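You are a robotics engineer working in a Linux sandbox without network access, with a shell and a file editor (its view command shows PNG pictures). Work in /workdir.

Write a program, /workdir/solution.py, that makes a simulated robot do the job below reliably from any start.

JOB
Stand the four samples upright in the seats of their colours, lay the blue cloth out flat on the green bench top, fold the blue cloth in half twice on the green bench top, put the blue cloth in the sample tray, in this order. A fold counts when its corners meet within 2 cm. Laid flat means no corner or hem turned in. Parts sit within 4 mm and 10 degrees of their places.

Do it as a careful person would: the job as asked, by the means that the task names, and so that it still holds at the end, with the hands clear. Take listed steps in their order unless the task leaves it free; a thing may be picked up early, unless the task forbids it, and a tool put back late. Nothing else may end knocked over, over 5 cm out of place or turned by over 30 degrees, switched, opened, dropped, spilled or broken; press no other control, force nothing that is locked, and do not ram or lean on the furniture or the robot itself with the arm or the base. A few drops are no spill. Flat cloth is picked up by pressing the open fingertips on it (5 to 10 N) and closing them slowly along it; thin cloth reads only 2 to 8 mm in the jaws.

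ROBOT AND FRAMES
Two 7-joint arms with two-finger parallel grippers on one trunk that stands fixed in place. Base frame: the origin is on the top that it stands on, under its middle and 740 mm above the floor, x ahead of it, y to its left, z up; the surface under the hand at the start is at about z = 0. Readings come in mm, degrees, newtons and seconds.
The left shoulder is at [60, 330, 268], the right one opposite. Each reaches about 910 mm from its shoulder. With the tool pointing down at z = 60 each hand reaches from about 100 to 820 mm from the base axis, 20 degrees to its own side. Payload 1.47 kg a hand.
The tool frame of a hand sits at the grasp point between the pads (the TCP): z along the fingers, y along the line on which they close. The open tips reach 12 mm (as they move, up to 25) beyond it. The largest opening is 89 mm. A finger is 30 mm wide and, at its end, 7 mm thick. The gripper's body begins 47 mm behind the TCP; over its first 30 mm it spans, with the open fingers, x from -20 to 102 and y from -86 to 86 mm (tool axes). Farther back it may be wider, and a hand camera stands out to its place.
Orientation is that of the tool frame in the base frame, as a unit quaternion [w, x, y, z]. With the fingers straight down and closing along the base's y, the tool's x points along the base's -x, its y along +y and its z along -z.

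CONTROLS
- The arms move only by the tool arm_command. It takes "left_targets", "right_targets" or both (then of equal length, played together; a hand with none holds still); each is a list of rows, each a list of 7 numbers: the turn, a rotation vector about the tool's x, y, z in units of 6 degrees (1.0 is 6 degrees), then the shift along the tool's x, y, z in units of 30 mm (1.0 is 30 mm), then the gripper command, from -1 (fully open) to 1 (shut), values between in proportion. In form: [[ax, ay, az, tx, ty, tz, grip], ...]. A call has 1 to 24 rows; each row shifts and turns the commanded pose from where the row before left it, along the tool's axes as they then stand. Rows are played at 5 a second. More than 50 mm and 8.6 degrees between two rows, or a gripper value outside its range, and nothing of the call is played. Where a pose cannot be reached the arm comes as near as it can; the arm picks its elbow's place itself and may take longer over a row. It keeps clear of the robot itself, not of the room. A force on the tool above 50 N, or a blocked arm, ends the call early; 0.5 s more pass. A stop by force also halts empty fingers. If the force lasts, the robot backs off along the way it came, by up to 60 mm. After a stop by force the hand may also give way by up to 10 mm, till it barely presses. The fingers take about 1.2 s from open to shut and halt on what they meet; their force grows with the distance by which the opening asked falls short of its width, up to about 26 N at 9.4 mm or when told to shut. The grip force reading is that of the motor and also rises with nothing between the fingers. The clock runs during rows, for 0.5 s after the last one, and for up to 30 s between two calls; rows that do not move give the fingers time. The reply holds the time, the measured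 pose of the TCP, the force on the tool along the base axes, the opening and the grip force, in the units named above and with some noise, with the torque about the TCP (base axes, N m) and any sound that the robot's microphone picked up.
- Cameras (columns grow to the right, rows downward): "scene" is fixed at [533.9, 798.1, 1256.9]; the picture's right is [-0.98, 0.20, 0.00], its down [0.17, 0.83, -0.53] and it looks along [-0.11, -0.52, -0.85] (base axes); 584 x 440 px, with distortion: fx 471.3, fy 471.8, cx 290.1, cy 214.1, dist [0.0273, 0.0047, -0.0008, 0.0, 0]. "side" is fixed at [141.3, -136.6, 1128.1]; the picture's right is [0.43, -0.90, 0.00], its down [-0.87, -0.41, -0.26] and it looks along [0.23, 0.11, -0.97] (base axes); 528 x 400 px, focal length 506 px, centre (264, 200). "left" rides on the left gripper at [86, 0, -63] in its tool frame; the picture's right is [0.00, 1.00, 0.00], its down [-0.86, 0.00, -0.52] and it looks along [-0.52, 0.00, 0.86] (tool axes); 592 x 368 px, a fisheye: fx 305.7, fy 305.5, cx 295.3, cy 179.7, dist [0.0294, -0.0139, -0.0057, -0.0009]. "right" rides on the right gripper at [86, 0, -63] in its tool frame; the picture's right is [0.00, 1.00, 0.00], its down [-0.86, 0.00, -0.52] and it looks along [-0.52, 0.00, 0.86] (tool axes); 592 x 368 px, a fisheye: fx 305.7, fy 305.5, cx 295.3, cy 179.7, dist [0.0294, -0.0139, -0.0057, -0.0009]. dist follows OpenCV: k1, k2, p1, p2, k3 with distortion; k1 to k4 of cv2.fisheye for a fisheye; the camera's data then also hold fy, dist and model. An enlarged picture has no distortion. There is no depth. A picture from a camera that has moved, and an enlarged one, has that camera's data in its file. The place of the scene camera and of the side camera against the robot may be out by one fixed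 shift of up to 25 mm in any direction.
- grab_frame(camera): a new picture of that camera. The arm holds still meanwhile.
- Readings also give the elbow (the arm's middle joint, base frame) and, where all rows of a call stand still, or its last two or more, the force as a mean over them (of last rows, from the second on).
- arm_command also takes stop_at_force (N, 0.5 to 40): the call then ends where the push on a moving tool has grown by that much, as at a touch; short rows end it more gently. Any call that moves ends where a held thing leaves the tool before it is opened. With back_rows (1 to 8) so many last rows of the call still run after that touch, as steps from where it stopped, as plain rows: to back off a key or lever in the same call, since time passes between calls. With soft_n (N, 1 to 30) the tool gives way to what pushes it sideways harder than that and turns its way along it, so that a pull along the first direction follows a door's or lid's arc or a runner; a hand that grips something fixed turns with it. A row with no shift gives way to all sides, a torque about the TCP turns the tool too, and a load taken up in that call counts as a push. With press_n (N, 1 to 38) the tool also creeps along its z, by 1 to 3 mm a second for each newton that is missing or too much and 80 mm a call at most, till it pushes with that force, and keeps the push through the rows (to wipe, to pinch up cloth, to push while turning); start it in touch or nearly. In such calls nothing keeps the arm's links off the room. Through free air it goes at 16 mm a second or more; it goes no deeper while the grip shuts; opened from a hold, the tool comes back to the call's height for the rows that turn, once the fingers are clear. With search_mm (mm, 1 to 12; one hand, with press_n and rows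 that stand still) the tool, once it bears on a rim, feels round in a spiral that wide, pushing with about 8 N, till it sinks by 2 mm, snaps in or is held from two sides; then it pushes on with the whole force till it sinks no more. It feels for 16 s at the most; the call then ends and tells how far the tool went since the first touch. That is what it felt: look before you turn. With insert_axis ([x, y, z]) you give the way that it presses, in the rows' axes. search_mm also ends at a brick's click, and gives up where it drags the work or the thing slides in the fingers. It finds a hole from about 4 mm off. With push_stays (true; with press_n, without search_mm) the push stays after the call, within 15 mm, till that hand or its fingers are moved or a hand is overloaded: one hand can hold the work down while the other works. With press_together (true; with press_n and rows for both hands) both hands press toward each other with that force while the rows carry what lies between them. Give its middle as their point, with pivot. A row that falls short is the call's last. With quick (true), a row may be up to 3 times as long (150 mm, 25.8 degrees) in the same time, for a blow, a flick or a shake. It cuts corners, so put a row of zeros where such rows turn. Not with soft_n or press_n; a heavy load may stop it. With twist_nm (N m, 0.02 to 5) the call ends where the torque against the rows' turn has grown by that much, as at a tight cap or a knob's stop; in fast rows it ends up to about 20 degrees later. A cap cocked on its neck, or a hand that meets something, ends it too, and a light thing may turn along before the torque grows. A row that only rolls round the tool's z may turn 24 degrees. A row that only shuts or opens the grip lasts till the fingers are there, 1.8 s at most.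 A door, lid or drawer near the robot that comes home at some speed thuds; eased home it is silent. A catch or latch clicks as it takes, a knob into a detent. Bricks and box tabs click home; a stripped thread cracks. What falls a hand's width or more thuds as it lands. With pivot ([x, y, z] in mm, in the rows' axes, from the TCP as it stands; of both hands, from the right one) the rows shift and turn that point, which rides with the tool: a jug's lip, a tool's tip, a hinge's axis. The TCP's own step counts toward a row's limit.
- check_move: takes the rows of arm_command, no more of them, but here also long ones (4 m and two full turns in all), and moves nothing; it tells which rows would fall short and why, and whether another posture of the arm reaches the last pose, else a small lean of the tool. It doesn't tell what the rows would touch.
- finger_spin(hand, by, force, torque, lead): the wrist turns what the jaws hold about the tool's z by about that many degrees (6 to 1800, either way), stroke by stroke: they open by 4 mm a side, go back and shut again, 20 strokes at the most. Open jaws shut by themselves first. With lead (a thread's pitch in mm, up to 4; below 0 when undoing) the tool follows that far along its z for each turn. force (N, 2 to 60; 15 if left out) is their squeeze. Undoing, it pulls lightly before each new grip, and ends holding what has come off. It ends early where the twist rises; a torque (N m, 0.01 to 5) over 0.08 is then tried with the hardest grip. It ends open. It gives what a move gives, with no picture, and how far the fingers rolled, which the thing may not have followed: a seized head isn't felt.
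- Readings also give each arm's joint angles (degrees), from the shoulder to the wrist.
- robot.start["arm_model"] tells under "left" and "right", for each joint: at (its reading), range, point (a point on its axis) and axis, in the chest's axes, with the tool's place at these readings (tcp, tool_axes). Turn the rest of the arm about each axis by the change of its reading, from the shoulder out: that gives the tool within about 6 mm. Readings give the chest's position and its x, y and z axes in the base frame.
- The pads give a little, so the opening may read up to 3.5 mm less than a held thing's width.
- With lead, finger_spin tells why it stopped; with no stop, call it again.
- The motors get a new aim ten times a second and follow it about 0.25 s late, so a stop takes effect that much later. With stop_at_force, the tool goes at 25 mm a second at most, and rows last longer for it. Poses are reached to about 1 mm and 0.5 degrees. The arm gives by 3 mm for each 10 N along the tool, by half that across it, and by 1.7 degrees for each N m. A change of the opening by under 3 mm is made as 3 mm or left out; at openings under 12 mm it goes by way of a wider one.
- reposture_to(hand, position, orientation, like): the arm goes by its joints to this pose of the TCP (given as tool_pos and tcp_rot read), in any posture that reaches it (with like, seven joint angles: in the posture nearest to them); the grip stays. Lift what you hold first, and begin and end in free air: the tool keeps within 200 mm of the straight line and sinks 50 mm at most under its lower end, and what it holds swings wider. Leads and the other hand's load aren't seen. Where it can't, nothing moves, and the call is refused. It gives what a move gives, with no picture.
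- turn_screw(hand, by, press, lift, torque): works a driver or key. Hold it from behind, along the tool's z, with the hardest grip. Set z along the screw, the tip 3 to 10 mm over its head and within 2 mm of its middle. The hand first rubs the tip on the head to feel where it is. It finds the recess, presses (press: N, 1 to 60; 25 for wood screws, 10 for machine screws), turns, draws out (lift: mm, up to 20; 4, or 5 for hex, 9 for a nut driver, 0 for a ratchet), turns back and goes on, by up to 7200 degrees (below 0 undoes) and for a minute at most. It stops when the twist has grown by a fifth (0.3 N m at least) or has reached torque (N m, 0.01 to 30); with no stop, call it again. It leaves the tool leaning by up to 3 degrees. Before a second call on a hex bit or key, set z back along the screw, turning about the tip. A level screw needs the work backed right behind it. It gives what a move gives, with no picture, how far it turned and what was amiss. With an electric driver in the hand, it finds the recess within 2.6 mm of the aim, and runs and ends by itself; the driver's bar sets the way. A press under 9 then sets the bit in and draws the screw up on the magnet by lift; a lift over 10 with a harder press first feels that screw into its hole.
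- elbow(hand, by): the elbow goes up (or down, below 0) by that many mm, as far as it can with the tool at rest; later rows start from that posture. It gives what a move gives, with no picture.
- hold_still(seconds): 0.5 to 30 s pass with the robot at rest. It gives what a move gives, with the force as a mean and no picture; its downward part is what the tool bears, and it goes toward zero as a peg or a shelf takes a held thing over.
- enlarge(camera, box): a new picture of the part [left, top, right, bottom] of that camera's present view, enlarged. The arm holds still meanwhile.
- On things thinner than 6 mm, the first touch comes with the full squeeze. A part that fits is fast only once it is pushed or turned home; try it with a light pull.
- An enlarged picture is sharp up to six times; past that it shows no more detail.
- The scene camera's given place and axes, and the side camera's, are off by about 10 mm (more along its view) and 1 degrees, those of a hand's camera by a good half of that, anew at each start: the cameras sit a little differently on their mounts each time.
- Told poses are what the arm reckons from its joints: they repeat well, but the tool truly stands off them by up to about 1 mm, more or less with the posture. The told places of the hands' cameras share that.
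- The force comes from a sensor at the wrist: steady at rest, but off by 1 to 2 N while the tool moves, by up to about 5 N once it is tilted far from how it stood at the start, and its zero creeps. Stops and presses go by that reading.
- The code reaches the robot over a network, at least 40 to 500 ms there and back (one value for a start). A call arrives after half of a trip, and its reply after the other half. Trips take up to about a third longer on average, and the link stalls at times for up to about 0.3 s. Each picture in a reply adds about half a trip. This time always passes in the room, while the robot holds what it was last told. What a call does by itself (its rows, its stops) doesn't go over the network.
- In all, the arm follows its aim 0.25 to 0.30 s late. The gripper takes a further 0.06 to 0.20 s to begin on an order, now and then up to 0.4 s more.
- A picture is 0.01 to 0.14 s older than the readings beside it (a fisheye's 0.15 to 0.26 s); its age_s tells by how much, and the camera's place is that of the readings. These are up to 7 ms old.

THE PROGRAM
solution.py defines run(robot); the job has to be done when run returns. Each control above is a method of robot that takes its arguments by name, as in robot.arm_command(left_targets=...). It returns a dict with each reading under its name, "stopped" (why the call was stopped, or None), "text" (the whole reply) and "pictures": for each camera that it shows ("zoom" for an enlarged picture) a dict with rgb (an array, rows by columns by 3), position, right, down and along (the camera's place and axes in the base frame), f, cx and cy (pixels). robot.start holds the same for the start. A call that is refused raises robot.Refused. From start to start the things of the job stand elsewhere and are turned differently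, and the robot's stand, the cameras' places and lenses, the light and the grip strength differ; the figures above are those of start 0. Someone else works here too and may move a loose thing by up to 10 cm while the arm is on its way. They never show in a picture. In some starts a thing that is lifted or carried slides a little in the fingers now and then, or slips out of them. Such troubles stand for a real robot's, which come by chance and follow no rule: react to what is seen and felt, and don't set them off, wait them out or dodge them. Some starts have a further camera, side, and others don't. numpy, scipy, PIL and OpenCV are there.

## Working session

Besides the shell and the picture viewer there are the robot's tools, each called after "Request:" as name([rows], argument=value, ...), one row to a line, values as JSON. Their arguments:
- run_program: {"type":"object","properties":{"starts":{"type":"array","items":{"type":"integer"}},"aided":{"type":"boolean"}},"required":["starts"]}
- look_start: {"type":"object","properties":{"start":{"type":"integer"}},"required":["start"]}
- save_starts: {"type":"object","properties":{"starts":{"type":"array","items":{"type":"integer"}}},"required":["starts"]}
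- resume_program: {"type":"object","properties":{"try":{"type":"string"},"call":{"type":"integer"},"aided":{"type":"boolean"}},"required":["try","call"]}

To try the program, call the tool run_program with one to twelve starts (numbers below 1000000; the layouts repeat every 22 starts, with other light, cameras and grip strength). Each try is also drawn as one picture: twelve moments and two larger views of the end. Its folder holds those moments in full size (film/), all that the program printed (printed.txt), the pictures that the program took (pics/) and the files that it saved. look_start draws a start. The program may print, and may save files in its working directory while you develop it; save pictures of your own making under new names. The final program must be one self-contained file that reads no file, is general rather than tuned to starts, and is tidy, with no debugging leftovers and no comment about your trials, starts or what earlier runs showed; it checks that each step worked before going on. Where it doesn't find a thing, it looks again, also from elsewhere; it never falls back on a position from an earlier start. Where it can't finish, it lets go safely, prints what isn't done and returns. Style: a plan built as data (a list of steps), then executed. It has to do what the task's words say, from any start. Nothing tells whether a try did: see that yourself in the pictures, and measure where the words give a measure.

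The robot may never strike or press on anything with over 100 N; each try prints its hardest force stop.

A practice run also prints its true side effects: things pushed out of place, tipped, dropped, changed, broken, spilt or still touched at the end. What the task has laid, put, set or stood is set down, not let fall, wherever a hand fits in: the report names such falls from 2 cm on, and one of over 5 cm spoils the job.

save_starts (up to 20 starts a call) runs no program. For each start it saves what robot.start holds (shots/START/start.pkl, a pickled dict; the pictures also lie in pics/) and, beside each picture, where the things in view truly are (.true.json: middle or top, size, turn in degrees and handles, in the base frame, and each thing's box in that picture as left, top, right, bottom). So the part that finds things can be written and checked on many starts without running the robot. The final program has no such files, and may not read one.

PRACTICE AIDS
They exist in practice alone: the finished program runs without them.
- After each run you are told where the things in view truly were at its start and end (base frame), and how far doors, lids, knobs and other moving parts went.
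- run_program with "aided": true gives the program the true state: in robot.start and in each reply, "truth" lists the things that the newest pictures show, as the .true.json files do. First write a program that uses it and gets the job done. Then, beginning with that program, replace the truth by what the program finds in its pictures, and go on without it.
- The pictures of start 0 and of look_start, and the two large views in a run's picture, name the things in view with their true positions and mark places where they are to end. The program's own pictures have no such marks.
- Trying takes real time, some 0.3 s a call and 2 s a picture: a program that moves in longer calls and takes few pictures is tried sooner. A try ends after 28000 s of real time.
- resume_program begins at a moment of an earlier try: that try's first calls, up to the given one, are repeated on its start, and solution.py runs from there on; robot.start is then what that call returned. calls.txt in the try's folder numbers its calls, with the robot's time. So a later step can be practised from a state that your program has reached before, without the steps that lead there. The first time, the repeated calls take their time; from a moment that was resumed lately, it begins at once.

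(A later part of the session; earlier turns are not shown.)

```bash
cd /workdir; cat src/c_tray.py src/d_samples.py
```

```text
# ---------------------------------------------------------------- the tray and its samples

def lathe(*profile):
    """A round body from (height, radius) pairs, as a list of level outlines."""
    return [at(radius * toward(np.arange(0, 360, 10)), z) for z, radius in profile]


def block(half, rounding, *heights):
    round_ = toward(np.arange(5, 360, 10))
    return [at(np.sign(round_) * (half - rounding) + rounding * round_, z) for z in heights]


FLOOR, RIM = 4, 27
LIFT = 48
TRAY_OUTLINE = np.array([[-116, -196], [116, -196], [116, 136], [-116, 136]])

# colour; sample and seat as outlines; the seat's place in the tray's frame;
# the width and the fingertips' height at the grip; the turn after which the sample looks the same
Sample = namedtuple('Sample', 'name colour body seat_colour seat place width grip_height period')
SAMPLES = [
    Sample('handle', 'green',
           block(13.25, 8, 4) + block(13.5, 8, 18, 34) + block(12.75, 8, 48) + lathe((48, 10), (54.5, 10)),
           'deep green', block(18, 0.5, 4, 17), (-87, -160), 27, 30, 90),
    Sample('ferrule', 'brass', lathe((9, 5.5), (15, 7), (27, 6.75), (39, 5.5), (47, 4.7)),
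           'brass', lathe((4, 12), (18, 12)), (29, -160), 14, 24, 0),
    Sample('runner', 'red', lathe((4, 9.5), (7, 9.5), (10, 8.25), (24, 8.25), (29, 12.75), (34.5, 12.75)),
           'red', lathe((4, 4.75), (25, 4.75)), (-29, -160), 25, 24, 0),
    Sample('end cap', 'black', lathe((4, 13), (6.5, 13), (12, 10), (22.5, 7.8), (27.5, 4.2)),
           'black', lathe((4, 3.25), (15, 3.25)), (87, -160), 17, 15, 0),
]


class Tray(namedtuple('Tray', 'origin yaw')):
    """The tray's frame: its origin is the middle of the floor, the seats lie along -y."""

    def to_base(self, points):
        return self.origin + turned(points, self.yaw)

    def to_tray(self, points):
        return turned(np.asarray(points)[..., :2] - self.origin, -self.yaw)

    def rim(self, margin=0):
        return at(self.to_base(np.array([[-1, -1], [1, -1], [1, 1], [-1, 1]]) * [116 + margin, 136 + margin]), RIM)


def colours(view):
    """How much each pixel is of each sample's colour, and of none, taking the tray as white."""
    rgb = cv2.GaussianBlur(view.rgb.astype(np.float32), (0, 0), 0.8)
    light = rgb.min(-1)
    rgb = rgb / np.median(rgb[light >= np.percentile(light, 85)], 0) + 0.03
    r, g, b = np.moveaxis(rgb, -1, 0)
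    warm, yellow = (r - g) / (r + g), (g - b) / (g + b)
    share = {'red': ramp(warm, 0.1, 0.3) * (1 - ramp(yellow, 0.15, 0.25)),
             'brass': ramp(yellow, 0.07, 0.23) * ramp(warm, -0.04, 0.02),
             'green': ramp(-warm, 0.03, 0.15), 'deep green': ramp(-warm, 0.12, 0.3)}
    share['black'] = (1 - ramp(rgb.max(-1), 0.22, 0.5)) * (1 - np.max(list(share.values()), 0))
    share['any'] = np.max(list(share.values()), 0)
    share['dark'] = 1 - rgb.min(-1)
    return share


def mid_height(body):
    return (body[0][0, 2] + body[-1][0, 2]) / 2


def match_outline(view, inside, outside, bodies, guess, yaw, reach, blur, screen=None):
    """Where, within reach, the bodies' outline best parts much of one image from little of another."""
    level, step = mid_height(bodies[0]), blur / 3
    solids = [hull(view.cast(np.vstack(pair) @ spin(yaw * UP).T + at(guess, 0), level))
              for body in bodies for pair in zip(body, body[1:])]
    half = np.abs(np.vstack(solids) - guess).max() + 3 * blur
    stencil = Grid(guess, half, step)
    depth = depth_inside(stencil.fill(*solids), step)
    band = depth * np.exp(-(depth / blur) ** 2 / 2)
    if screen is not None:
        band *= 1 - 0.99 * stencil.fill(view.cast(screen, level))
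    grid = Grid(guess, half + reach, step)
    inner, outer = (correlate(view.plan(grid, level, image), side / side.sum())
                    for image, side in ((inside, np.maximum(band, 0)), (outside, np.minimum(band, 0))))
    return grid.peak(np.where(norm(grid.points() - guess) <= reach, inner - outer, -1))


def locate(view, share, colour, bodies, guess, yaw, reach, screen=None, tint=0):
    """The place of bodies of a colour, perhaps partly behind a screen, and their match, up to 1.

    The last fit goes by darkness, with tint times the colour added where shadows would mislead it.
    """
    own = share[colour] + share['black'] * (colour == 'green')
    place, score = match_outline(view, own, share['any'], bodies, guess, yaw, reach, 3, screen)
    if norm(place - guess) > 8:
        place, score = match_outline(view, own, share['any'], bodies, place, yaw, 12, 3, screen)
    sharp = share['dark'] + tint * share[colour]
    for reach in (4, 2):
        place, _ = match_outline(view, sharp, sharp, bodies, place, yaw, reach, 1, screen)
    return place, score


def tray_outline(view):
    """The middle and the heading (up to half a turn) of the best white rectangle, and its contrast."""
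    grid = Grid([250, 500], 520, 5)
    rgb = view.plan(grid, 15).astype(np.float32)
    light = rgb.min(-1)
    bench = np.median(light[rgb[..., 1] > 1.15 * rgb[..., ::2].max(-1)])
    light = ramp(light, 1.1 * bench, 1.6 * bench)
    stencil, best = Grid([0, 0], 230, 5), (None, 0, -np.inf)
    for yaw in range(0, 180, 3):
        depth = depth_inside(stencil.fill(turned(TRAY_OUTLINE - TRAY_OUTLINE.mean(0), yaw)), 5)
        inner, outer = (depth > 0) & (depth < 30), (depth < 0) & (depth > -20)
        match = correlate(light, inner / inner.sum() - outer / outer.sum())
        match[(np.abs(grid.points() - [250, 500]) > 330).any(-1)] = -np.inf
        middle, contrast = grid.peak(np.maximum(match, -1))
        if contrast > best[2]:
            best = middle, yaw, contrast
    return best


def adjust(sightings, mount, tray, places):
    """Fits the camera's mount, the tray's pose and the samples' places to the sightings.

    A sighting is a picture, a sample's name or a seat's place in the tray, its height and the ray to it.
    """
    def unpack(x):
        return x[:6], Tray(x[6:8], x[8]), dict(zip(places, x[9:].reshape(-1, 2)))

    def errors(x):
        mount_, tray_, places_ = unpack(x)
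        out = [mount_ / [0.7, 0.7, 0.7, 5, 5, 8], (x - start)[6:] / 100]
        for picture, key, level, ray in sightings:
            view = View(picture, mount_)
            place = places_[key] if key in places_ else tray_.to_base(key)
            out.append((view.cast(view.eye + view.axes @ ray, level) - place) / (norm(ray) / 700))
        return np.concatenate(out)

    start = np.r_[mount, tray.origin, tray.yaw, np.ravel(list(places.values()))]
    return unpack(least_squares(errors, start, loss='cauchy', f_scale=2).x)


def clearance(obstacles, place, rotation, opening):
    """The least distance from the points to the fingers and the gripper's body."""
    points = (obstacles - place) @ rotation
    points[:, 1] = abs(points[:, 1])
    tip, half = tip_reach(opening), opening / 2
    boxes = [((-15, half, -47), (15, half + thick, tip - back)) for back, thick in ((0, 7), (6, 13), (18, 22))]
    boxes.append(((-20, 0, -130), (102, 86, -47)))
    return min(norm(np.maximum(0, np.maximum(low - points, points - high))).min() for low, high in boxes)


def grip_pose(sample, place, yaw, pitch):
    """The TCP's pose that has the sample's axis between the pads, with the tips at the grip's height."""
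    rotation = pointing(yaw, pitch)
    return at(place, sample.grip_height + 12) - rotation[:, 2] * (tip_reach(sample.width) - 12), rotation


def filled(view, share, sample, place):
    """Whether the top of a sample shows above a seat, in a slanting view."""
    column, line = view.pixels(sample.body[-1] * [0.6, 0.6, 1] + at(place, 0)).T.astype(np.float32)
    return cv2.remap(np.float32(share['any']), column[None], line[None], cv2.INTER_LINEAR).mean() > 0.7


class Eye:
    """The left hand's camera."""

    def __init__(self, arms):
        self.arms = arms
        self.mount = np.zeros(6)
        self.lens = None

    def hover(self, spot, height, turn=0, pitch=20, nearest=300, other=None):
        """Brings the camera over a spot, or as near to it as is easy for the arm, and the other hand to its goal."""
        offset = spot - SHOULDER['left']
        spot = SHOULDER['left'] + unit(offset) * max(norm(offset), nearest)
        rotation = pointing(heading(offset) + 180 + turn, pitch)
        goals = {'left': Way(at(spot, height) - rotation @ CAMERA, rotation, WIDE)}
        self.arms.travel(goals | ({'right': other} if other else {}), 200, within=15)

    def look(self):
        self.lens = self.arms.picture('left')
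        return View(self.lens, self.mount)

    def zoom(self, point, radius):
        """An enlarged view of what lies within the radius of a point."""
        rotation = self.arms.rotation('left')
        right, down, along = (rotation @ spin([0, -31.1, 0]) @ spin(90 * UP)).T
        now = dict(self.lens, position=self.arms.place('left') + rotation @ CAMERA, right=right, down=down, along=along)
        rim = View(now, self.mount).pixels(point + at(radius * toward(np.arange(0, 360, 30)), 0))
        size = np.array(self.lens['rgb'].shape[1::-1])
        half = min(np.ptp(rim, axis=0).max(), size[1]) / 2
        middle = np.clip((rim.min(0) + rim.max(0)) / 2, half, size - half)
        return View(self.arms.picture('left', [int(v) for v in (*(middle - half), *(middle + half))]), self.mount)


class SampleWork:
    """Finds the tray and its samples, and stands each sample in its seat."""

    def __init__(self, arms, eye):
        self.arms, self.eye = arms, eye
        self.tray = None
        self.places = {}
        self.yaws = {}
        self.seated = set()

    def landmark(self, sample):
        """The colour and the bodies that are to be seen at a sample's seat."""
        if sample.name in self.seated:
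            return sample.colour, [sample.body, sample.seat]
        return sample.seat_colour, [sample.seat]

    def locate_seat(self, view, share, sample, reach):
        tray = self.tray
        screen = tray.rim(2) if reach < 20 else None
        return locate(view, share, *self.landmark(sample), tray.to_base(sample.place), tray.yaw, reach, screen, tint=1)

    def locate_loose(self, view, share, sample, reach):
        return locate(view, share, sample.colour, [sample.body], self.places[sample.name], self.yaws[sample.name], reach)

    def find_tray(self):
        """Looks for the tray from high up, and tells its ends apart by the seats."""
        for bearing, radius in ((45, 390), (75, 360), (15, 390), (45, 520)):
            self.eye.hover(SHOULDER['left'] + radius * toward(bearing), 690 if radius < 400 else 600, pitch=18)
            middle, yaw, contrast = tray_outline(self.eye.look())
            LOG('outline', middle, yaw, contrast)  #dev
            if contrast < 0.25:
                continue
            self.eye.hover(middle, 540)
            view = self.eye.zoom(at(middle, 15), 230)
            share = colours(view)
            trays = [Tray(middle - turned(TRAY_OUTLINE.mean(0), a), a) for a in (yaw, yaw + 180)]
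            scores = [np.mean([locate(view, share, *self.landmark(s), tray.to_base(s.place), tray.yaw, 40)[1]
                               for s in SAMPLES]) for tray in trays]
            LOG('ends', scores)  #dev
            if max(scores) > 0.4:
                self.tray = trays[np.argmax(scores)]
                return view
        raise Failure('the sample tray was not found')

    def survey(self):
        """Measures the tray and the loose samples from three sides, and the camera's mount with them."""
        pictures = [self.find_tray().picture]
        middle = self.tray.to_base([0, -80])
        for turn in (-85, 85):
            self.eye.hover(middle, 340, turn, nearest=220)
            pictures.append(self.eye.zoom(at(middle, 15), 165).picture)
        shares = [colours(View(picture)) for picture in pictures]
        loose = [s for s in SAMPLES if s.name not in self.seated]
        self.yaws = {s.name: self.tray.yaw for s in loose}
        self.places = {}
        for sample in loose:
            place, score = locate(View(pictures[0], self.eye.mount), shares[0], sample.colour, [sample.body],
                                  self.tray.to_base([0, -30]), self.tray.yaw, 210)
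            LOG('sample', sample.name, place, score)  #dev
            if score > 0.5:
                self.places[sample.name] = place
        for reach in (40, 6):
            sightings = []
            for picture, share in zip(pictures, shares):
                sightings += self.sight(View(picture, self.eye.mount), share, reach)
            self.eye.mount, self.tray, self.places = adjust(sightings, self.eye.mount, self.tray, self.places)
            for sample in loose:
                if sample.period and sample.name in self.places:
                    self.yaws[sample.name] = self.find_yaw(sample, pictures, shares)
        LOG('survey', len(sightings), self.eye.mount, self.tray, self.places, self.yaws)  #dev

    def sight(self, view, share, reach):
        """The lines of sight to the seats and to the loose samples that a view shows."""
        found = [(s.place, self.landmark(s)[1][0], *self.locate_seat(view, share, s, reach)) for s in SAMPLES]
        found += [(s.name, s.body, *self.locate_loose(view, share, s, reach)) for s in SAMPLES if s.name in self.places]
        return [(view.picture, key, mid_height(body), (at(place, mid_height(body)) - view.eye) @ view.axes)
                for key, body, place, score in found if score > 0.5]

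    def find_yaw(self, sample, pictures, shares):
        yaws = self.tray.yaw + np.arange(0, sample.period, 10)
        fits = [sum(match_outline(View(picture, self.eye.mount), share['green'], share['green'], [sample.body],
                                  self.places[sample.name], yaw, 4, 1.2)[1]
                    for picture, share in zip(pictures, shares)) for yaw in yaws]
        yaw = heading(fits @ toward(yaws * 360 / sample.period)) * sample.period / 360
        return self.tray.yaw + wrap(yaw - self.tray.yaw, sample.period)

    def obstacles(self, held):
        """Points on everything near the tray that the hand has to keep clear of."""
        rim = self.tray.rim(-1)
        points = [*np.linspace(rim, np.roll(rim, 1, 0), 50)]
        points += [ring + at(SHOULDER['left'], 0) for ring in lathe(*((z, 70) for z in range(20, 260, 30)))]
        for sample in SAMPLES:
            if sample is not held:
                seat = self.tray.to_base(sample.place)
                for body, place in ((sample.seat, seat), (sample.body, self.places.get(sample.name, seat))):
                    points += [ring @ spin(self.tray.yaw * UP).T + at(place, 0) for ring in body]
        return np.vstack(points)

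    def choose_grip(self, sample):
        """The yaw against the sample and the pitch that leave most room, both for taking and for seating it."""
        obstacles = self.obstacles(sample)
        ends = ((self.places[sample.name], self.yaws[sample.name], sample.width + 24),
                (self.tray.to_base(sample.place), self.tray.yaw, sample.width + 8))

        def cost(grip):
            total = abs(grip[1]) / 2
            for place, yaw, opening in ends:
                pose = grip_pose(sample, place, yaw + grip[0], grip[1])
                cramped = max(0, 205 - norm(wrist('left', *pose)))
                turn = abs(twist('left', *pose))
                tight = max(0, 7 - clearance(obstacles, *pose, opening))
                total += 3 * cramped + tight ** 2 + turn / 30 + max(0, turn - 130)
            return total

        best = min(product(range(0, 360, sample.period or 10), range(0, -31, -5)), key=cost)
        LOG('grip', sample.name, best, cost(best))  #dev
        return best

    def look_at_seat(self, sample):
        """Looks at a seat from where the hand is: how far it is from its known place, and whether it is filled."""
        known = self.tray.to_base(sample.place)
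        view = self.eye.zoom(at(known, 25), 60)
        share = colours(view)
        seen, score = self.locate_seat(view, share, sample, 12)
        LOG('seat', sample.name, (seen - known) @ self.arms.rotation('left')[:2, :2], score, filled(view, share, sample, seen))  #dev
        return seen - known if score > 0.4 else None, filled(view, share, sample, seen)

    def holds(self, sample):
        return abs(self.arms.opening('left') - sample.width) < 5

    def take(self, sample, yaw, pitch):
        """Grips a standing sample and lifts it: the pose at which it was gripped, or None."""
        arms, known = self.arms, self.places[sample.name]
        place, rotation = grip_pose(sample, known, yaw, pitch)
        arms.travel({'left': Way(place + 70 * UP, rotation, sample.width + 24)}, 110)
        view = self.eye.zoom(at(known, mid_height(sample.body)), 55)
        seen, score = self.locate_loose(view, colours(view), sample, 12)
        LOG('hover', sample.name, (seen - known) @ rotation[:2, :2], score)  #dev
        if score < 0.5 or norm(seen - known) > 9:
            return None
        goal = Way(place + at(seen - known, 0), rotation)
        blocked = arms.go('left', Way(goal.place + 45 * UP, rotation)) or arms.go('left', goal, stop_at_force=6)
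        if not blocked and arms.settle({'left': goal}, 0.7) < 3:
            arms.go('left', Way(opening=sample.width + 4), Way(opening=0), rows=4)
            ST(arms, 'gripped', 'left')  #dev
            if self.holds(sample):
                arms.shift('left', LIFT * UP, step=15)
                return goal
            arms.go('left', Way(opening=sample.width + 24), rows=4)
        arms.shift('left', 70 * UP)
        return None

    def lower(self, sample, goal, beyond):
        """Carries the held sample over a goal and lowers it till it bears: how high above the goal, or None."""
        arms = self.arms
        over = Way(goal.place + LIFT * UP, goal.rotation)
        if arms.go('left', *arms.arc('left', over, 0), step=25) or not self.holds(sample):
            return None
        arms.settle({'left': over}, 0.5)
        arms.go('left', Way(goal.place - beyond * UP, goal.rotation), step=3, stop_at_force=4)
        ST(arms, 'lowered', 'left'); LOG('   off', arms.place('left') - goal.place)  #dev
        return arms.place('left')[2] - goal.place[2] if self.holds(sample) else None

    def insert(self, sample, goal):
        """Lowers the held sample into its seat, feeling for the way in if it meets the seat's top."""
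        arms = self.arms
        height = self.lower(sample, goal, 1)
        if height is not None and height > 4:
            arms.go('left', Way(), rows=4, press_n=8, search_mm=4, insert_axis=(goal.rotation.T @ -UP).tolist())
            ST(arms, 'SEARCHED', 'left'); LOG('   off', arms.place('left') - goal.place, arms.readings['stopped'])  #dev
        return height is not None and arms.place('left')[2] <= goal.place[2] + 4

    def release(self):
        self.arms.finish({'left': [Way(opening=self.arms.opening('left') + 8), Way()]}, rows=3)
        self.arms.finish({'left': [Way(self.arms.place('left') + 70 * UP)]}, step=20)

    def try_to_seat(self, sample):
        """Looks at the seat, brings the sample there and looks again; what does not go in is put back."""
        arms, tray = self.arms, self.tray
        turn, pitch = self.choose_grip(sample)
        place, rotation = grip_pose(sample, tray.to_base(sample.place), tray.yaw + turn, pitch)
        arms.travel({'left': Way(place + 70 * UP, rotation, sample.width + 24)}, 130)
        off, _ = self.look_at_seat(sample)
        if off is None or norm(off) > 7:
            return False
        origin = self.take(sample, self.yaws[sample.name] + turn, pitch)
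        if origin is None:
            return False
        if not self.insert(sample, Way(place + at(off * (norm(off) < 2.5), 0), rotation)):
            ST(arms, 'FAILED', 'left')  #dev
            arms.finish({'left': [Way(at(arms.place('left'), place[2] + LIFT + 10))]}, step=15)
            if self.holds(sample):
                self.lower(sample, origin, 8)
            self.release()
            return False
        self.release()
        self.seated.add(sample.name)
        if not self.look_at_seat(sample)[1]:
            self.seated.remove(sample.name)
        return sample.name in self.seated

    def stand(self, sample):
        for attempt in range(5):
            if attempt or self.tray is None:
                self.survey()
            if sample.name in self.seated:
                return
            if sample.name not in self.places:
                LOG('LOST', TRUE({'end cap': 'black end cap', 'runner': 'red runner', 'ferrule': 'brass ferrule', 'handle': 'green handle'}[sample.name]))  #dev
                raise Failure(f'the {sample.name} was not found')
            if self.try_to_seat(sample):
                del self.places[sample.name]
                return
        raise Failure(f'the {sample.name} is not in its seat')

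    def confirm(self):
        """Looks at the seats from the side: the tray must be where it was, and every seat filled."""
        middle = self.tray.to_base([0, -160])
        for attempt in range(2):
            self.eye.hover(self.tray.to_base([0, 40]), 400)
            view = self.eye.zoom(at(middle, 25), 130)
            share = colours(view)
            seen = [self.locate_seat(view, share, sample, 8)[0] for sample in SAMPLES]
            empty = [sample.name for sample, place in zip(SAMPLES, seen) if not filled(view, share, sample, place)]
            LOG('confirm', empty, [place - self.tray.to_base(s.place) for s, place in zip(SAMPLES, seen)])  #dev
            if not empty:
                return
            self.survey()
        raise Failure(f'not in its seat: {", ".join(empty)}')
```

```bash
cd /workdir; cat src/e_shape.py; cat src/g_plan.py src/hook.py
```

```text
# ---------------------------------------------------------------- seeing the cloth

LENGTH, BREADTH = 386, 310
HALF = 195

# its place, the way into the cloth, the angle that the cloth fills round it, and its index in the outline
Corner = namedtuple('Corner', 'place inward angle index')
# its ends, anticlockwise, the outline along it, its length, and which of its ends are corners
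Hem = namedtuple('Hem', 'ends points length cornered')


class Edge(namedtuple('Edge', 'place inward')):
    """The bench's right edge: a place on it, and the way into the bench."""

    def depth(self, points):
        return (points - self.place) @ self.inward

    def beside(self, x, depth):
        along = across(self.inward)
        return self.place + along * (x - self.place[0]) / along[0] + depth * self.inward


def bench_edge(view):
    """The straight line at which the green top ends on the right, or None."""
    grid = Grid([430, -450], 180, 1.5)
    r, g, b = np.moveaxis(cv2.GaussianBlur(view.plan(grid, 0).astype(np.float32), (0, 0), 1), -1, 0)
    green = g - np.maximum(r, b)
    _, labels, sizes, _ = cv2.connectedComponentsWithStats(np.uint8(green > 0.45 * np.percentile(green[-60:], 70)))
    rows = (labels == 1 + np.argmax(sizes[1:, cv2.CC_STAT_AREA])).argmax(0)
    points = grid.place(np.c_[np.arange(grid.size), rows - 0.5])
    fit = cv2.fitLine(points.astype(np.float32), cv2.DIST_L1, 0, 0.01, 0.001)[:, 0].astype(float)
    edge = Edge(fit[2:], across(fit[:2]) * np.sign(fit[0]))
    straight = np.mean((abs(edge.depth(points)) < 3) & (rows > 0))
    LOG('edge', edge, straight)  #dev
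    return edge if straight > 0.55 and edge.inward[1] > 0.97 else None


class Shape:
    """The cloth's outline on the bench near a place; it runs anticlockwise, and is empty if no cloth is there."""

    def __init__(self, view, near, edge, level):
        self.grid = Grid(near, 400, 1.5)
        r, g, b = np.moveaxis(cv2.GaussianBlur(view.rgb.astype(np.float32), (0, 0), 0.8), -1, 0)
        blue = view.plan(self.grid, level, (b - g) / (r + g + b + 30))
        x, y = np.moveaxis(self.grid.points(), -1, 0)
        clear_of_mast = (x > 80) | (y < -60) & (x > -40) | (y > 200)
        mask = np.uint8((blue > 0.03) & clear_of_mast & (edge.depth(self.grid.points()) > 0))
        mask = cv2.morphologyEx(mask, cv2.MORPH_OPEN, np.ones((3, 3)))
        contours = cv2.findContours(mask, cv2.RETR_EXTERNAL, cv2.CHAIN_APPROX_NONE)[0]
        outlines = [self.grid.place(c[::-1, 0]) for c in contours if cv2.contourArea(c) > 2000]
        self.outline = max(outlines, key=lambda o: self.grid.fill(o)[blue > 0.12].sum(), default=np.zeros((0, 2)))
        self.mask = self.grid.fill(self.outline) if outlines else 0 * mask
        self.body = self.grid.points()[self.mask > 0]
        self.spread = len(self.body) * self.grid.step ** 2 / (LENGTH * BREADTH)

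    def sample(self, image, points):
        column, row = np.moveaxis(np.clip(np.round(self.grid.cell(points)).astype(int), 0, self.grid.size - 1), -1, 0)
        return image[row, column]

    def angles(self, radius):
        """The angle that the cloth fills within a radius, at each point of the outline."""
        disc = norm(Grid([0, 0], radius, self.grid.step).points()) <= radius
        return 360 * self.sample(correlate(self.mask.astype(np.float32), disc / disc.sum()), self.outline)

    @cached_property
    def corners(self):
        near, far = self.angles(24), self.angles(50)
        found = []
        for index in np.argsort(near + far / 2):
            place = self.outline[index]
            if near[index] + far[index] / 2 < 228 and all(norm(place - corner.place) > 30 for corner in found):
                inward = unit(self.body[norm(self.body - place) < 40].mean(0) - place)
                found.append(Corner(place, inward, far[index], index))
        return found

    def straight_run(self, corner, sense):
        """The outline from just past a corner on, forward or back, as far as it runs straight."""
        points = np.roll(self.outline, -corner.index, 0)[sense * np.arange(len(self.outline) // 2)]
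        points = points[np.argmax(norm(points - corner.place) > 22):]
        for end in range(10, len(points), 2):
            bow = abs((points[:end] - points[0]) @ across(unit(points[end] - points[0])))
            if bow.max() > 5 + 0.025 * norm(points[end] - points[0]):
                return points[:max(bow.argmax(), end - 25) + 1]
        return points

    def hems(self):
        """The straight edges that begin at what looks like one of the cloth's own corners."""
        square = []
        for corner in self.corners:
            runs = [self.straight_run(corner, sense) for sense in (1, -1)]
            if min(norm(run[-1] - run[0]) for run in runs) > 50:
                ways = [unit(run[:70][-1] - run[0]) for run in runs]
                if abs(wrap(heading(ways[1]) - heading(ways[0]) - 92)) < 17:
                    tip = runs[0][0] + ways[0] * np.linalg.solve(np.transpose(ways), runs[1][0] - runs[0][0])[0]
                    square.append((tip, runs))
        hems = []
        for tip, runs in square:
            for run, sense in zip(runs, (1, -1)):
                others = [other for other, _ in square if norm(other - run[-1]) < 35]
                ends = [tip, others[0] if others else run[-1]]
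                hems.append(Hem(ends[::sense], run, norm(ends[1] - tip), [True, bool(others)][::sense]))
        return hems

    def quad(self):
        """Where the four straight lines that fit the outline best meet, anticlockwise."""
        points = cv2.boxPoints(cv2.minAreaRect(self.outline.astype(np.float32))).astype(float)
        for width in (45, 15, 6):
            lines = []
            for a, b in zip(points, np.roll(points, -1, 0)):
                along, aside = ((self.outline - a) @ np.array([unit(b - a), across(unit(b - a))]).T).T
                near = self.outline[(abs(aside) < width) & (along > 15) & (along < norm(b - a) - 15)]
                fit = cv2.fitLine(np.vstack([near, a, b]).astype(np.float32), cv2.DIST_HUBER, 2, 0.01, 0.01)[:, 0]
                lines.append(np.r_[across(fit[:2]), -across(fit[:2]) @ fit[2:]])
            meets = np.cross(lines, np.roll(lines, 1, 0))
            points = meets[:, :2] / meets[:, 2:]
        return points

    def bluntness(self, points):
        """By how many degrees the outline near each point is blunter than a corner that lies out."""
        angles, distances = self.angles(24), norm(np.asarray(points)[:, None] - self.outline)
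        return np.array([max(0, angles[some < max(30, some.min() + 5)].min() - 127) for some in distances])

    def shortfall(self, points):
        """How far the points lie from the outline."""
        return norm(np.asarray(points)[:, None] - self.outline).min(1)

    def bow(self, quad):
        """How far a quad's sides stray from the outline, their ends left out."""
        return self.shortfall(np.linspace(quad, np.roll(quad, -1, 0), 12)[1:-1].reshape(-1, 2)).max()


def sides(quad):
    return norm(np.roll(quad, -1, 0) - quad)


# ---------------------------------------------------------------- the job

RETRIES = 1

# what the step is for, what does and checks it, and the step to go back to if it fails
Step = namedtuple('Step', 'name action back', defaults=(None,))


def make_plan(samples, cloth):
    flat = 'lay the cloth flat'
    return [*(Step(f'stand the {sample.name} in its seat', partial(samples.stand, sample)) for sample in SAMPLES),
            Step("find the bench's edge", cloth.find_edge),
            Step(flat, cloth.spread),
            Step('fold the cloth once', cloth.fold_lengthwise, flat),
            Step('fold the cloth again', cloth.fold_across, flat),
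            Step('check the tray', samples.confirm),
            Step('put the cloth in the tray', lambda: cloth.put_in(samples.tray), flat),
            Step('check the samples', samples.confirm)]


def let_go_safely(arms):
    """Sets down what the hands hold, and lifts them clear."""
    for hand in HANDS:
        if arms.asked[hand] == 0:
            arms.go(hand, Way(at(arms.place(hand), 30)), stop_at_force=4)
            arms.finish({hand: [Way(opening=arms.opening(hand) + 20)]}, rows=4)
        arms.go(hand, Way(at(arms.place(hand), max(arms.place(hand)[2], 150))))


def run(robot):
    arms = Arms(robot)
    eye = Eye(arms)
    plan = make_plan(SampleWork(arms, eye), ClothWork(arms, eye))
    names = [step.name for step in plan]
    index, retries = 0, RETRIES
    while index < len(plan):
        step = plan[index]
        try:
            LOG('STEP', step.name, 't%.0f' % arms.readings['t'])  #dev
            step.action()
            index += 1
        except (Failure, robot.Refused, ValueError, cv2.error) as trouble:
            print(f'Could not {step.name}: {trouble}')
            LOG('TROUBLE', step.name, trouble, '' if isinstance(trouble, Failure) else traceback.format_exc()[-700:])  #dev
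            let_go_safely(arms)
            if not retries:
                print('Not done:', '; '.join(names[index:]))
                return
            retries -= 1
            index = names.index(step.back or step.name)
    print('Done.')


import pickle, time, traceback, os
_T0 = time.time(); _S = {'n': 0, 'truth': {}, 'pic': 0}
def _f(x):
    if isinstance(x, np.ndarray): return '[' + ','.join(_f(v) for v in x) + ']'
    if isinstance(x, (float, np.floating)): return ('%.2f' if abs(x) < 2 else '%.1f' if abs(x) < 100 else '%.0f') % x
    if isinstance(x, dict): return '{' + ' '.join('%s:%s' % (k, _f(v)) for k, v in x.items()) + '}'
    if isinstance(x, (list, tuple)): return '(' + ','.join(_f(v) for v in x) + ')'
    return str(x)
def LOG(*a):
    open('log.txt', 'a').write('#%d ' % _S['n'] + ' '.join(_f(x) for x in a) + '\n')
def TRUE(name='blue cloth'):
    return _S['truth'].get(name)
def CLOTH():
    c = TRUE()
    return c and (np.array(c['own_corners']).astype(int).tolist(), c['lies_open'], c['top_z'])
def ST(arms, tag, *hands):
    r = arms.readings
    LOG(tag, 't%.0f' % r['t'], *[(arms.place(h).round().astype(int), np.round(r[h + '_wrist_force']).astype(int), r[h + '_opening']) for h in hands])
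def CHECK(arms, paths, options):
    r = arms.readings
    if r['stopped'] and 'stop_at_force' not in options: LOG('  STOPPED', r['stopped'])
    elif not r['stopped'] and 'short' in r['text']: LOG('  TEXT', [l for l in r['text'].split(chr(10)) if 'short' in l][0][:330])
    elif not r['stopped'] and 'press_n' not in options and not any(arms.ahead.values()):
        for h, p in paths.items():
            e = norm(arms.place(h) - p[-1, :3])
            if e > 8: LOG('  short', round(e), h, p[-1, :4], np.round(r[h + '_joint angles']).astype(int))
class _Proxy:
    def __init__(s, robot):
        s._r = robot; s.start = robot.start; s.Refused = robot.Refused; s._take(robot.start)
    def _take(s, r):
        for t in r.get('truth') or []:
            if 'centre' in t: _S['truth'][t['name']] = t
    def __getattr__(s, name):
        def f(**k):
            r = getattr(s._r, name)(**k); _S['n'] += 1; s._take(r)
            if name in ('grab_frame', 'enlarge'):
                pic = r['pictures'].get('zoom') or r['pictures'][k['camera']]
                pickle.dump({'pic': pic, 'truth': dict(_S['truth']), 'state': {a: b for a, b in r.items() if a != 'pictures'}}, open('p%03d.pkl' % _S['n'], 'wb'))
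                cv2.imwrite('p%03d.jpg' % _S['n'], pic['rgb'][:, :, ::-1], [1, 93])
            return r
        return f
_run = globals().get('trial') or run
def run(robot):
    try: _run(_Proxy(robot))
    except Exception: LOG('CRASH', traceback.format_exc()[-900:])
    LOG('END real %.0f' % (time.time() - _T0))
def near_truth(p):
    if not TRUE(): return ''
    C=np.array(TRUE()['own_corners'])[:,:2]; d=norm(C-p); return '%d@%d'%(d.argmin(),d.min())
def GAPS(n):
    if not TRUE(): return ''
    C=np.array(TRUE()['own_corners'])
    if n==2: return np.array([norm(C[i]-C[j]) for i,j in combinations(range(4),2)]).round().astype(int)
    return min(([C[a]-C[b],C[c]-C[d]] for a,b,c,d in((0,1,3,2),(0,3,1,2))),key=lambda g:norm(g).sum())
def CS(tag):
    if TRUE(): LOG('  ', tag, np.array(TRUE()['own_corners']).round().astype(int))
```

```bash
cd /workdir; sed -n 1,250p src/f_cloth.py
```

```text
# ---------------------------------------------------------------- handling the cloth

PARK = {hand: Way(np.array([300, 480 * side, 330]), pointing(180 + 30 * side), WIDE) for hand, side in SIDE.items()}
LANE = 120
INSET = 50
FARTHEST = 625
OVERHANG = 25
GAP = 3
TUG = 45
MOVES = 22

# Where the camera stands to look at the cloth: places to try in turn, its height and its pitch.
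Post = namedtuple('Post', 'places height pitch')
OVER_LANE = Post(((330, -40), (250, -60), (400, 60)), 690, 28)
OVER_EDGE = Post(((390, -190), (330, -180), (440, -120)), 560, 38)

# The fingers close at a spot; inward is the side on which the cloth is to trail; tilt lowers the camera's side.
Spot = namedtuple('Spot', 'place inward yaw tilt', defaults=(None, 0))
# how far inside the edge; the opening at first and the inner pad's share of it; lean; press; least thickness
Pinch = namedtuple('Pinch', 'depth width share lean force least')
TIP = Pinch(48, 42, 0, (0, 0), 7, 1.2)
MIDDLE = Pinch(0, 42, 0.5, (0, 0), 7, 1.2)
ONE_HEM = Pinch(33, 37, 0, (0, 0), 6, 1.2)
FOUR_HEMS = Pinch(50, 60, 0, (5, 8), 9, 4.9)

# The fingertips' way in a fold: the part of its span, the height as a part of half that and in mm, and the lean.
# It comes down straight, which keeps the flap curved, so that its free corners do not droop.
PAGE_TURN = ((0.01, 0.1, 6, 60), (0.08, 0.42, 4, 60), (0.26, 0.78, 6, 30), (0.5, 1, 0, 0), (0.88, 0.24, 16, 0), (1, 0, 16, -22))


def pad_way(spot, opening, z, lean=0, share=0):
    """The hand at a spot with its fingertips at the level z; share is the inner pad's part of the opening."""
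    rotation = leaning(spot.yaw, spot.inward, lean) @ spin([0, -spot.tilt, 0])
    closing = at(spot.inward, 0) * np.cos(np.radians(lean)) + UP * np.sin(np.radians(lean))
    middle = at(spot.place, z) + closing * opening * (share - 0.5)
    return Way(middle - rotation[:, 2] * tip_reach(opening), rotation, opening)


def middle_of(spots):
    return np.mean([spot.place for spot in spots.values()], 0)


def moved(spots, place, turn):
    """The spots, turned about their middle and with that at a place."""
    return {hand: Spot(place[:2] + turned(spot.place - middle_of(spots), turn), turned(spot.inward, turn),
                       spot.yaw + turn, spot.tilt) for hand, spot in spots.items()}


def ways_along(spots, path):
    """The hands' ways that take the spots along a path of places and turns."""
    steps = [(moved(spots, place, turn), place[2]) for place, turn in path]
    return {hand: [pad_way(some[hand], 0, z - tip_reach(0))._replace(opening=None) for some, z in steps] for hand in spots}


def lifting(spots, place, turn):
    """The path on which the cloth is lifted, turned and brought to a place."""
    start = middle_of(spots)
    return [(at(start + part * (place[:2] - start), rise * place[2]), part * turn)
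            for part, rise in ((0, 0.3), (0.25, 0.6), (0.5, 0.82), (0.75, 0.96), (1, 1))]


def laying(start, end, top, turn, low=30):
    """The path that lays a hanging cloth down: gentle enough for its lower edge to trail and not tuck under."""
    return [(at(np.add(start, part * np.subtract(end, start)), low + rise * (top - low)), turn)
            for part, rise in ((0, 1.07), (0, 1), (0.2, 0.88), (0.88, 0.09), (1, 0))]


def with_yaws(spots, path=()):
    """Turns each hand the one of its two ways round that spares the wrists and keeps the cameras clear."""
    def strain(choice):
        ways = ways_along(choice, [(at(middle_of(spots), 0), 0), *path])
        twists = [np.abs(np.unwrap([twist(hand, *way[:2]) for way in ways[hand]], period=360)).max() for hand in spots]
        farthest = max((way.place + way.rotation @ CAMERA)[0] for hand in spots for way in ways[hand])
        total = sum(most + 5 * max(0, most - 160) for most in twists) + 20 * max(0, farthest - FARTHEST)
        if len(spots) == 2:
            line = spots['left'].place - spots['right'].place
            facing = sum(max(0, SIDE[hand] * toward(spot.yaw) @ unit(line)) for hand, spot in choice.items())
            total += 20 * max(0, 150 + 45 * facing + 20 * (facing > 1.2) - norm(line))
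        return total

    options = ([spot._replace(yaw=heading(spot.inward) + side) for side in (90, -90)] for spot in spots.values())
    return min((dict(zip(spots, choice)) for choice in product(*options)), key=strain)


def reach_lack(hand, place):
    """How far a place on the bench lies outside the ring that a hand reaches."""
    radius = norm(place[..., :2] - SHOULDER[hand])
    return np.maximum(0, np.maximum(215 - radius, radius - 685))


def hardship(pair):
    """How badly two spots lie for the hands: out of their reach, or with the arms close together."""
    left, right = (np.linspace(SHOULDER[hand], spot.place, 20) for hand, spot in pair.items())
    cramped = max(0, 200 - norm(left[:, None] - right).min())
    return 3 * sum(reach_lack(hand, spot.place) for hand, spot in pair.items()) + cramped


def share_out(*spots):
    return min((dict(zip(HANDS, pair)) for pair in (spots, spots[::-1])), key=hardship)


def tip_spot(corner):
    return Spot(corner.place + TIP.depth * corner.inward, corner.inward)


def hem_spots(hem):
    along = unit(hem.ends[1] - hem.ends[0])
    spots = []
    for end, cornered, sense in zip(hem.ends, hem.cornered, (1, -1)):
        place = end + sense * along * (INSET if cornered else 20)
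        bow = (hem.points[norm(hem.points - place).argmin()] - place) @ across(along) * (not cornered)
        spots.append(Spot(place + (ONE_HEM.depth + bow) * across(along), across(along)))
    return share_out(*spots)


def ordered(quad, way):
    """A quad's corners, anticlockwise, from the edge that lies farthest back along a way."""
    return np.roll(quad, -np.argmin((quad + np.roll(quad, -1, 0)) @ way), 0)


def short_side_first(quad):
    return np.roll(quad, -np.argmin(sides(quad)), 0)


def tug_spots(quad, index):
    first, second = quad[index], quad[index - 3]
    along = unit(second - first)
    return share_out(*(Spot(end + 20 * across(along), across(along)) for end in (first + 35 * along, second - 35 * along)))


def spine_spots(quad):
    """Near the ends of the long middle line, and a little toward the half that will lie on top."""
    ends = share_out(*(Spot(end, None) for end in (quad[::2] + quad[1::2]) / 2))
    line = unit(ends['left'].place - ends['right'].place)
    return {hand: Spot(end.place - SIDE[hand] * 20 * line + 4 * across(line), across(line)) for hand, end in ends.items()}


class ClothWork:
    """Spreads the cloth, folds it and carries it."""

    def __init__(self, arms, eye):
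        self.arms, self.eye = arms, eye
        self.edge = None
        self.shape = None
        self.tail = None

    def views(self, post):
        """Takes the hands off the cloth, and yields a view from each of a post's places."""
        right = self.arms.place('right')
        if right[1] > -150:
            self.arms.go('right', Way(at(right, max(right[2], 120))), Way(np.array([max(right[0], 330), -220, 200])))
        for place in np.array(post.places):
            self.eye.hover(place, post.height, pitch=post.pitch, other=PARK['right'])
            yield place, self.eye.look()

    def find_edge(self):
        self.edge = next(filter(None, (bench_edge(view) for _, view in self.views(OVER_EDGE))), None)
        if self.edge is None:
            raise Failure("the bench's edge was not found")

    def look(self, post, level=2):
        """Looks at the cloth from above: its shape, or None."""
        for place, view in self.views(post):
            shape = Shape(view, place, self.edge, level)
            if shape.spread:
                middle, radius = cv2.minEnclosingCircle(shape.outline.astype(np.float32))
                self.shape = Shape(self.eye.zoom(at(middle, level), radius + 25), middle, self.edge, level)
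                LOG('look', self.shape.spread, CLOTH())  #dev
                if self.shape.spread:
                    return self.shape
        return None

    def holding(self, hand):
        return TIP.least <= self.arms.opening(hand) < 14

    def touch(self, pose, force):
        """Sets the fingertips on the cloth, with an idle hand out of the way: whether that went as planned.

        pose gives the hands' ways for a level of the fingertips.
        """
        arms, goals = self.arms, pose(70)
        idle = {hand: PARK[hand] for hand in HANDS if hand not in goals and not self.holding(hand)}
        apart = all(norm(a.place - b.place - 200 * (a.rotation - b.rotation)[:, 2]) > 135
                    for a, b in combinations(goals.values(), 2))
        return (apart and arms.travel(goals | idle, 95) < 6
                and arms.arrives({hand: [way] for hand, way in pose(8).items()})
                and not arms.move({hand: [Way()] for hand in goals}, rows=4, press_n=force))

    def pinch(self, spots, how):
        """Presses the fingertips on the cloth and closes them."""
        def pose(z, part=0):
            lean = np.interp(part ** 2, (0, 1), how.lean)
            return {hand: pad_way(spot, how.width * (1 - part), z, lean, how.share) for hand, spot in spots.items()}

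        arms = self.arms
        if self.touch(pose, how.force):
            steps = [pose(0, part) for part in np.linspace(0, 1, 7)[1:]]
            arms.finish({hand: [step[hand]._replace(place=at(step[hand].place, arms.place(hand)[2])) for step in steps]
                         for hand in spots}, press_n=how.force)
            arms.move({hand: [Way()] for hand in spots})
            ST(arms, 'pinched', *spots)  #dev
            return True
        return False

    def take(self, spots, how):
        """Pinches the cloth at the spots, more widely where that fails at first; lets go if it still does."""
        missing = spots
        for wider in (0, 6, 12):
            deeper = wider * (how.share == 0)
            trial = {hand: spot._replace(place=spot.place + deeper * spot.inward) for hand, spot in missing.items()}
            if not self.pinch(trial, how._replace(width=how.width + wider)):
                break
            missing = {hand: spots[hand] for hand in missing if not how.least <= self.arms.opening(hand) < 14}
            if not missing:
                return True
            self.let_go(missing, how)
        self.let_go(spots, how)
        return False

    def let_go(self, spots, how):
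        """Opens the fingers the way they closed, and lifts the hands."""
        arms, width = self.arms, how.width + 4
        places = {hand: arms.place(hand) + at(spot.inward * width * (how.share - 0.5), 0) for hand, spot in spots.items()}
        arms.finish({hand: [Way(place, opening=width)] for hand, place in places.items()}, rows=5)
        arms.finish({hand: [Way(at(place, max(place[2], 100)))] for hand, place in places.items()})

    def stroke(self, spots, length, rise=2.5, force=6):
        """Pins the cloth at the spots with one finger, and strokes outward with the other, just above it."""
        def pose(z, gap=14):
            return {hand: pad_way(spot, gap, z, -np.degrees(rise / (gap + 7))) for hand, spot in spots.items()}

        arms = self.arms
        if self.touch(pose, force):
            CS('pinned')  #dev
            levels = {hand: arms.place(hand)[2] - way.place[2] for hand, way in pose(0).items()}
            arms.move({hand: [pose(level, gap)[hand] for gap in np.linspace(14, length, 13)[1:]]
                       for hand, level in levels.items()}, press_n=force)
            CS('stroked')  #dev
        arms.move({hand: [Way(at(arms.place(hand), 100))] for hand in spots})

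    def follow(self, spots, path, step):
        """Takes the held spots along a path, to its end even if the cloth slips out: where they then are."""
        self.arms.finish(ways_along(spots, path), step=step)
        return moved(spots, *path[-1])

    def drag(self, spot):
        """Hangs the cloth from one spot and draws it out along the bench."""
        start, end = np.array([175, 95]), np.array([570, -280])
```

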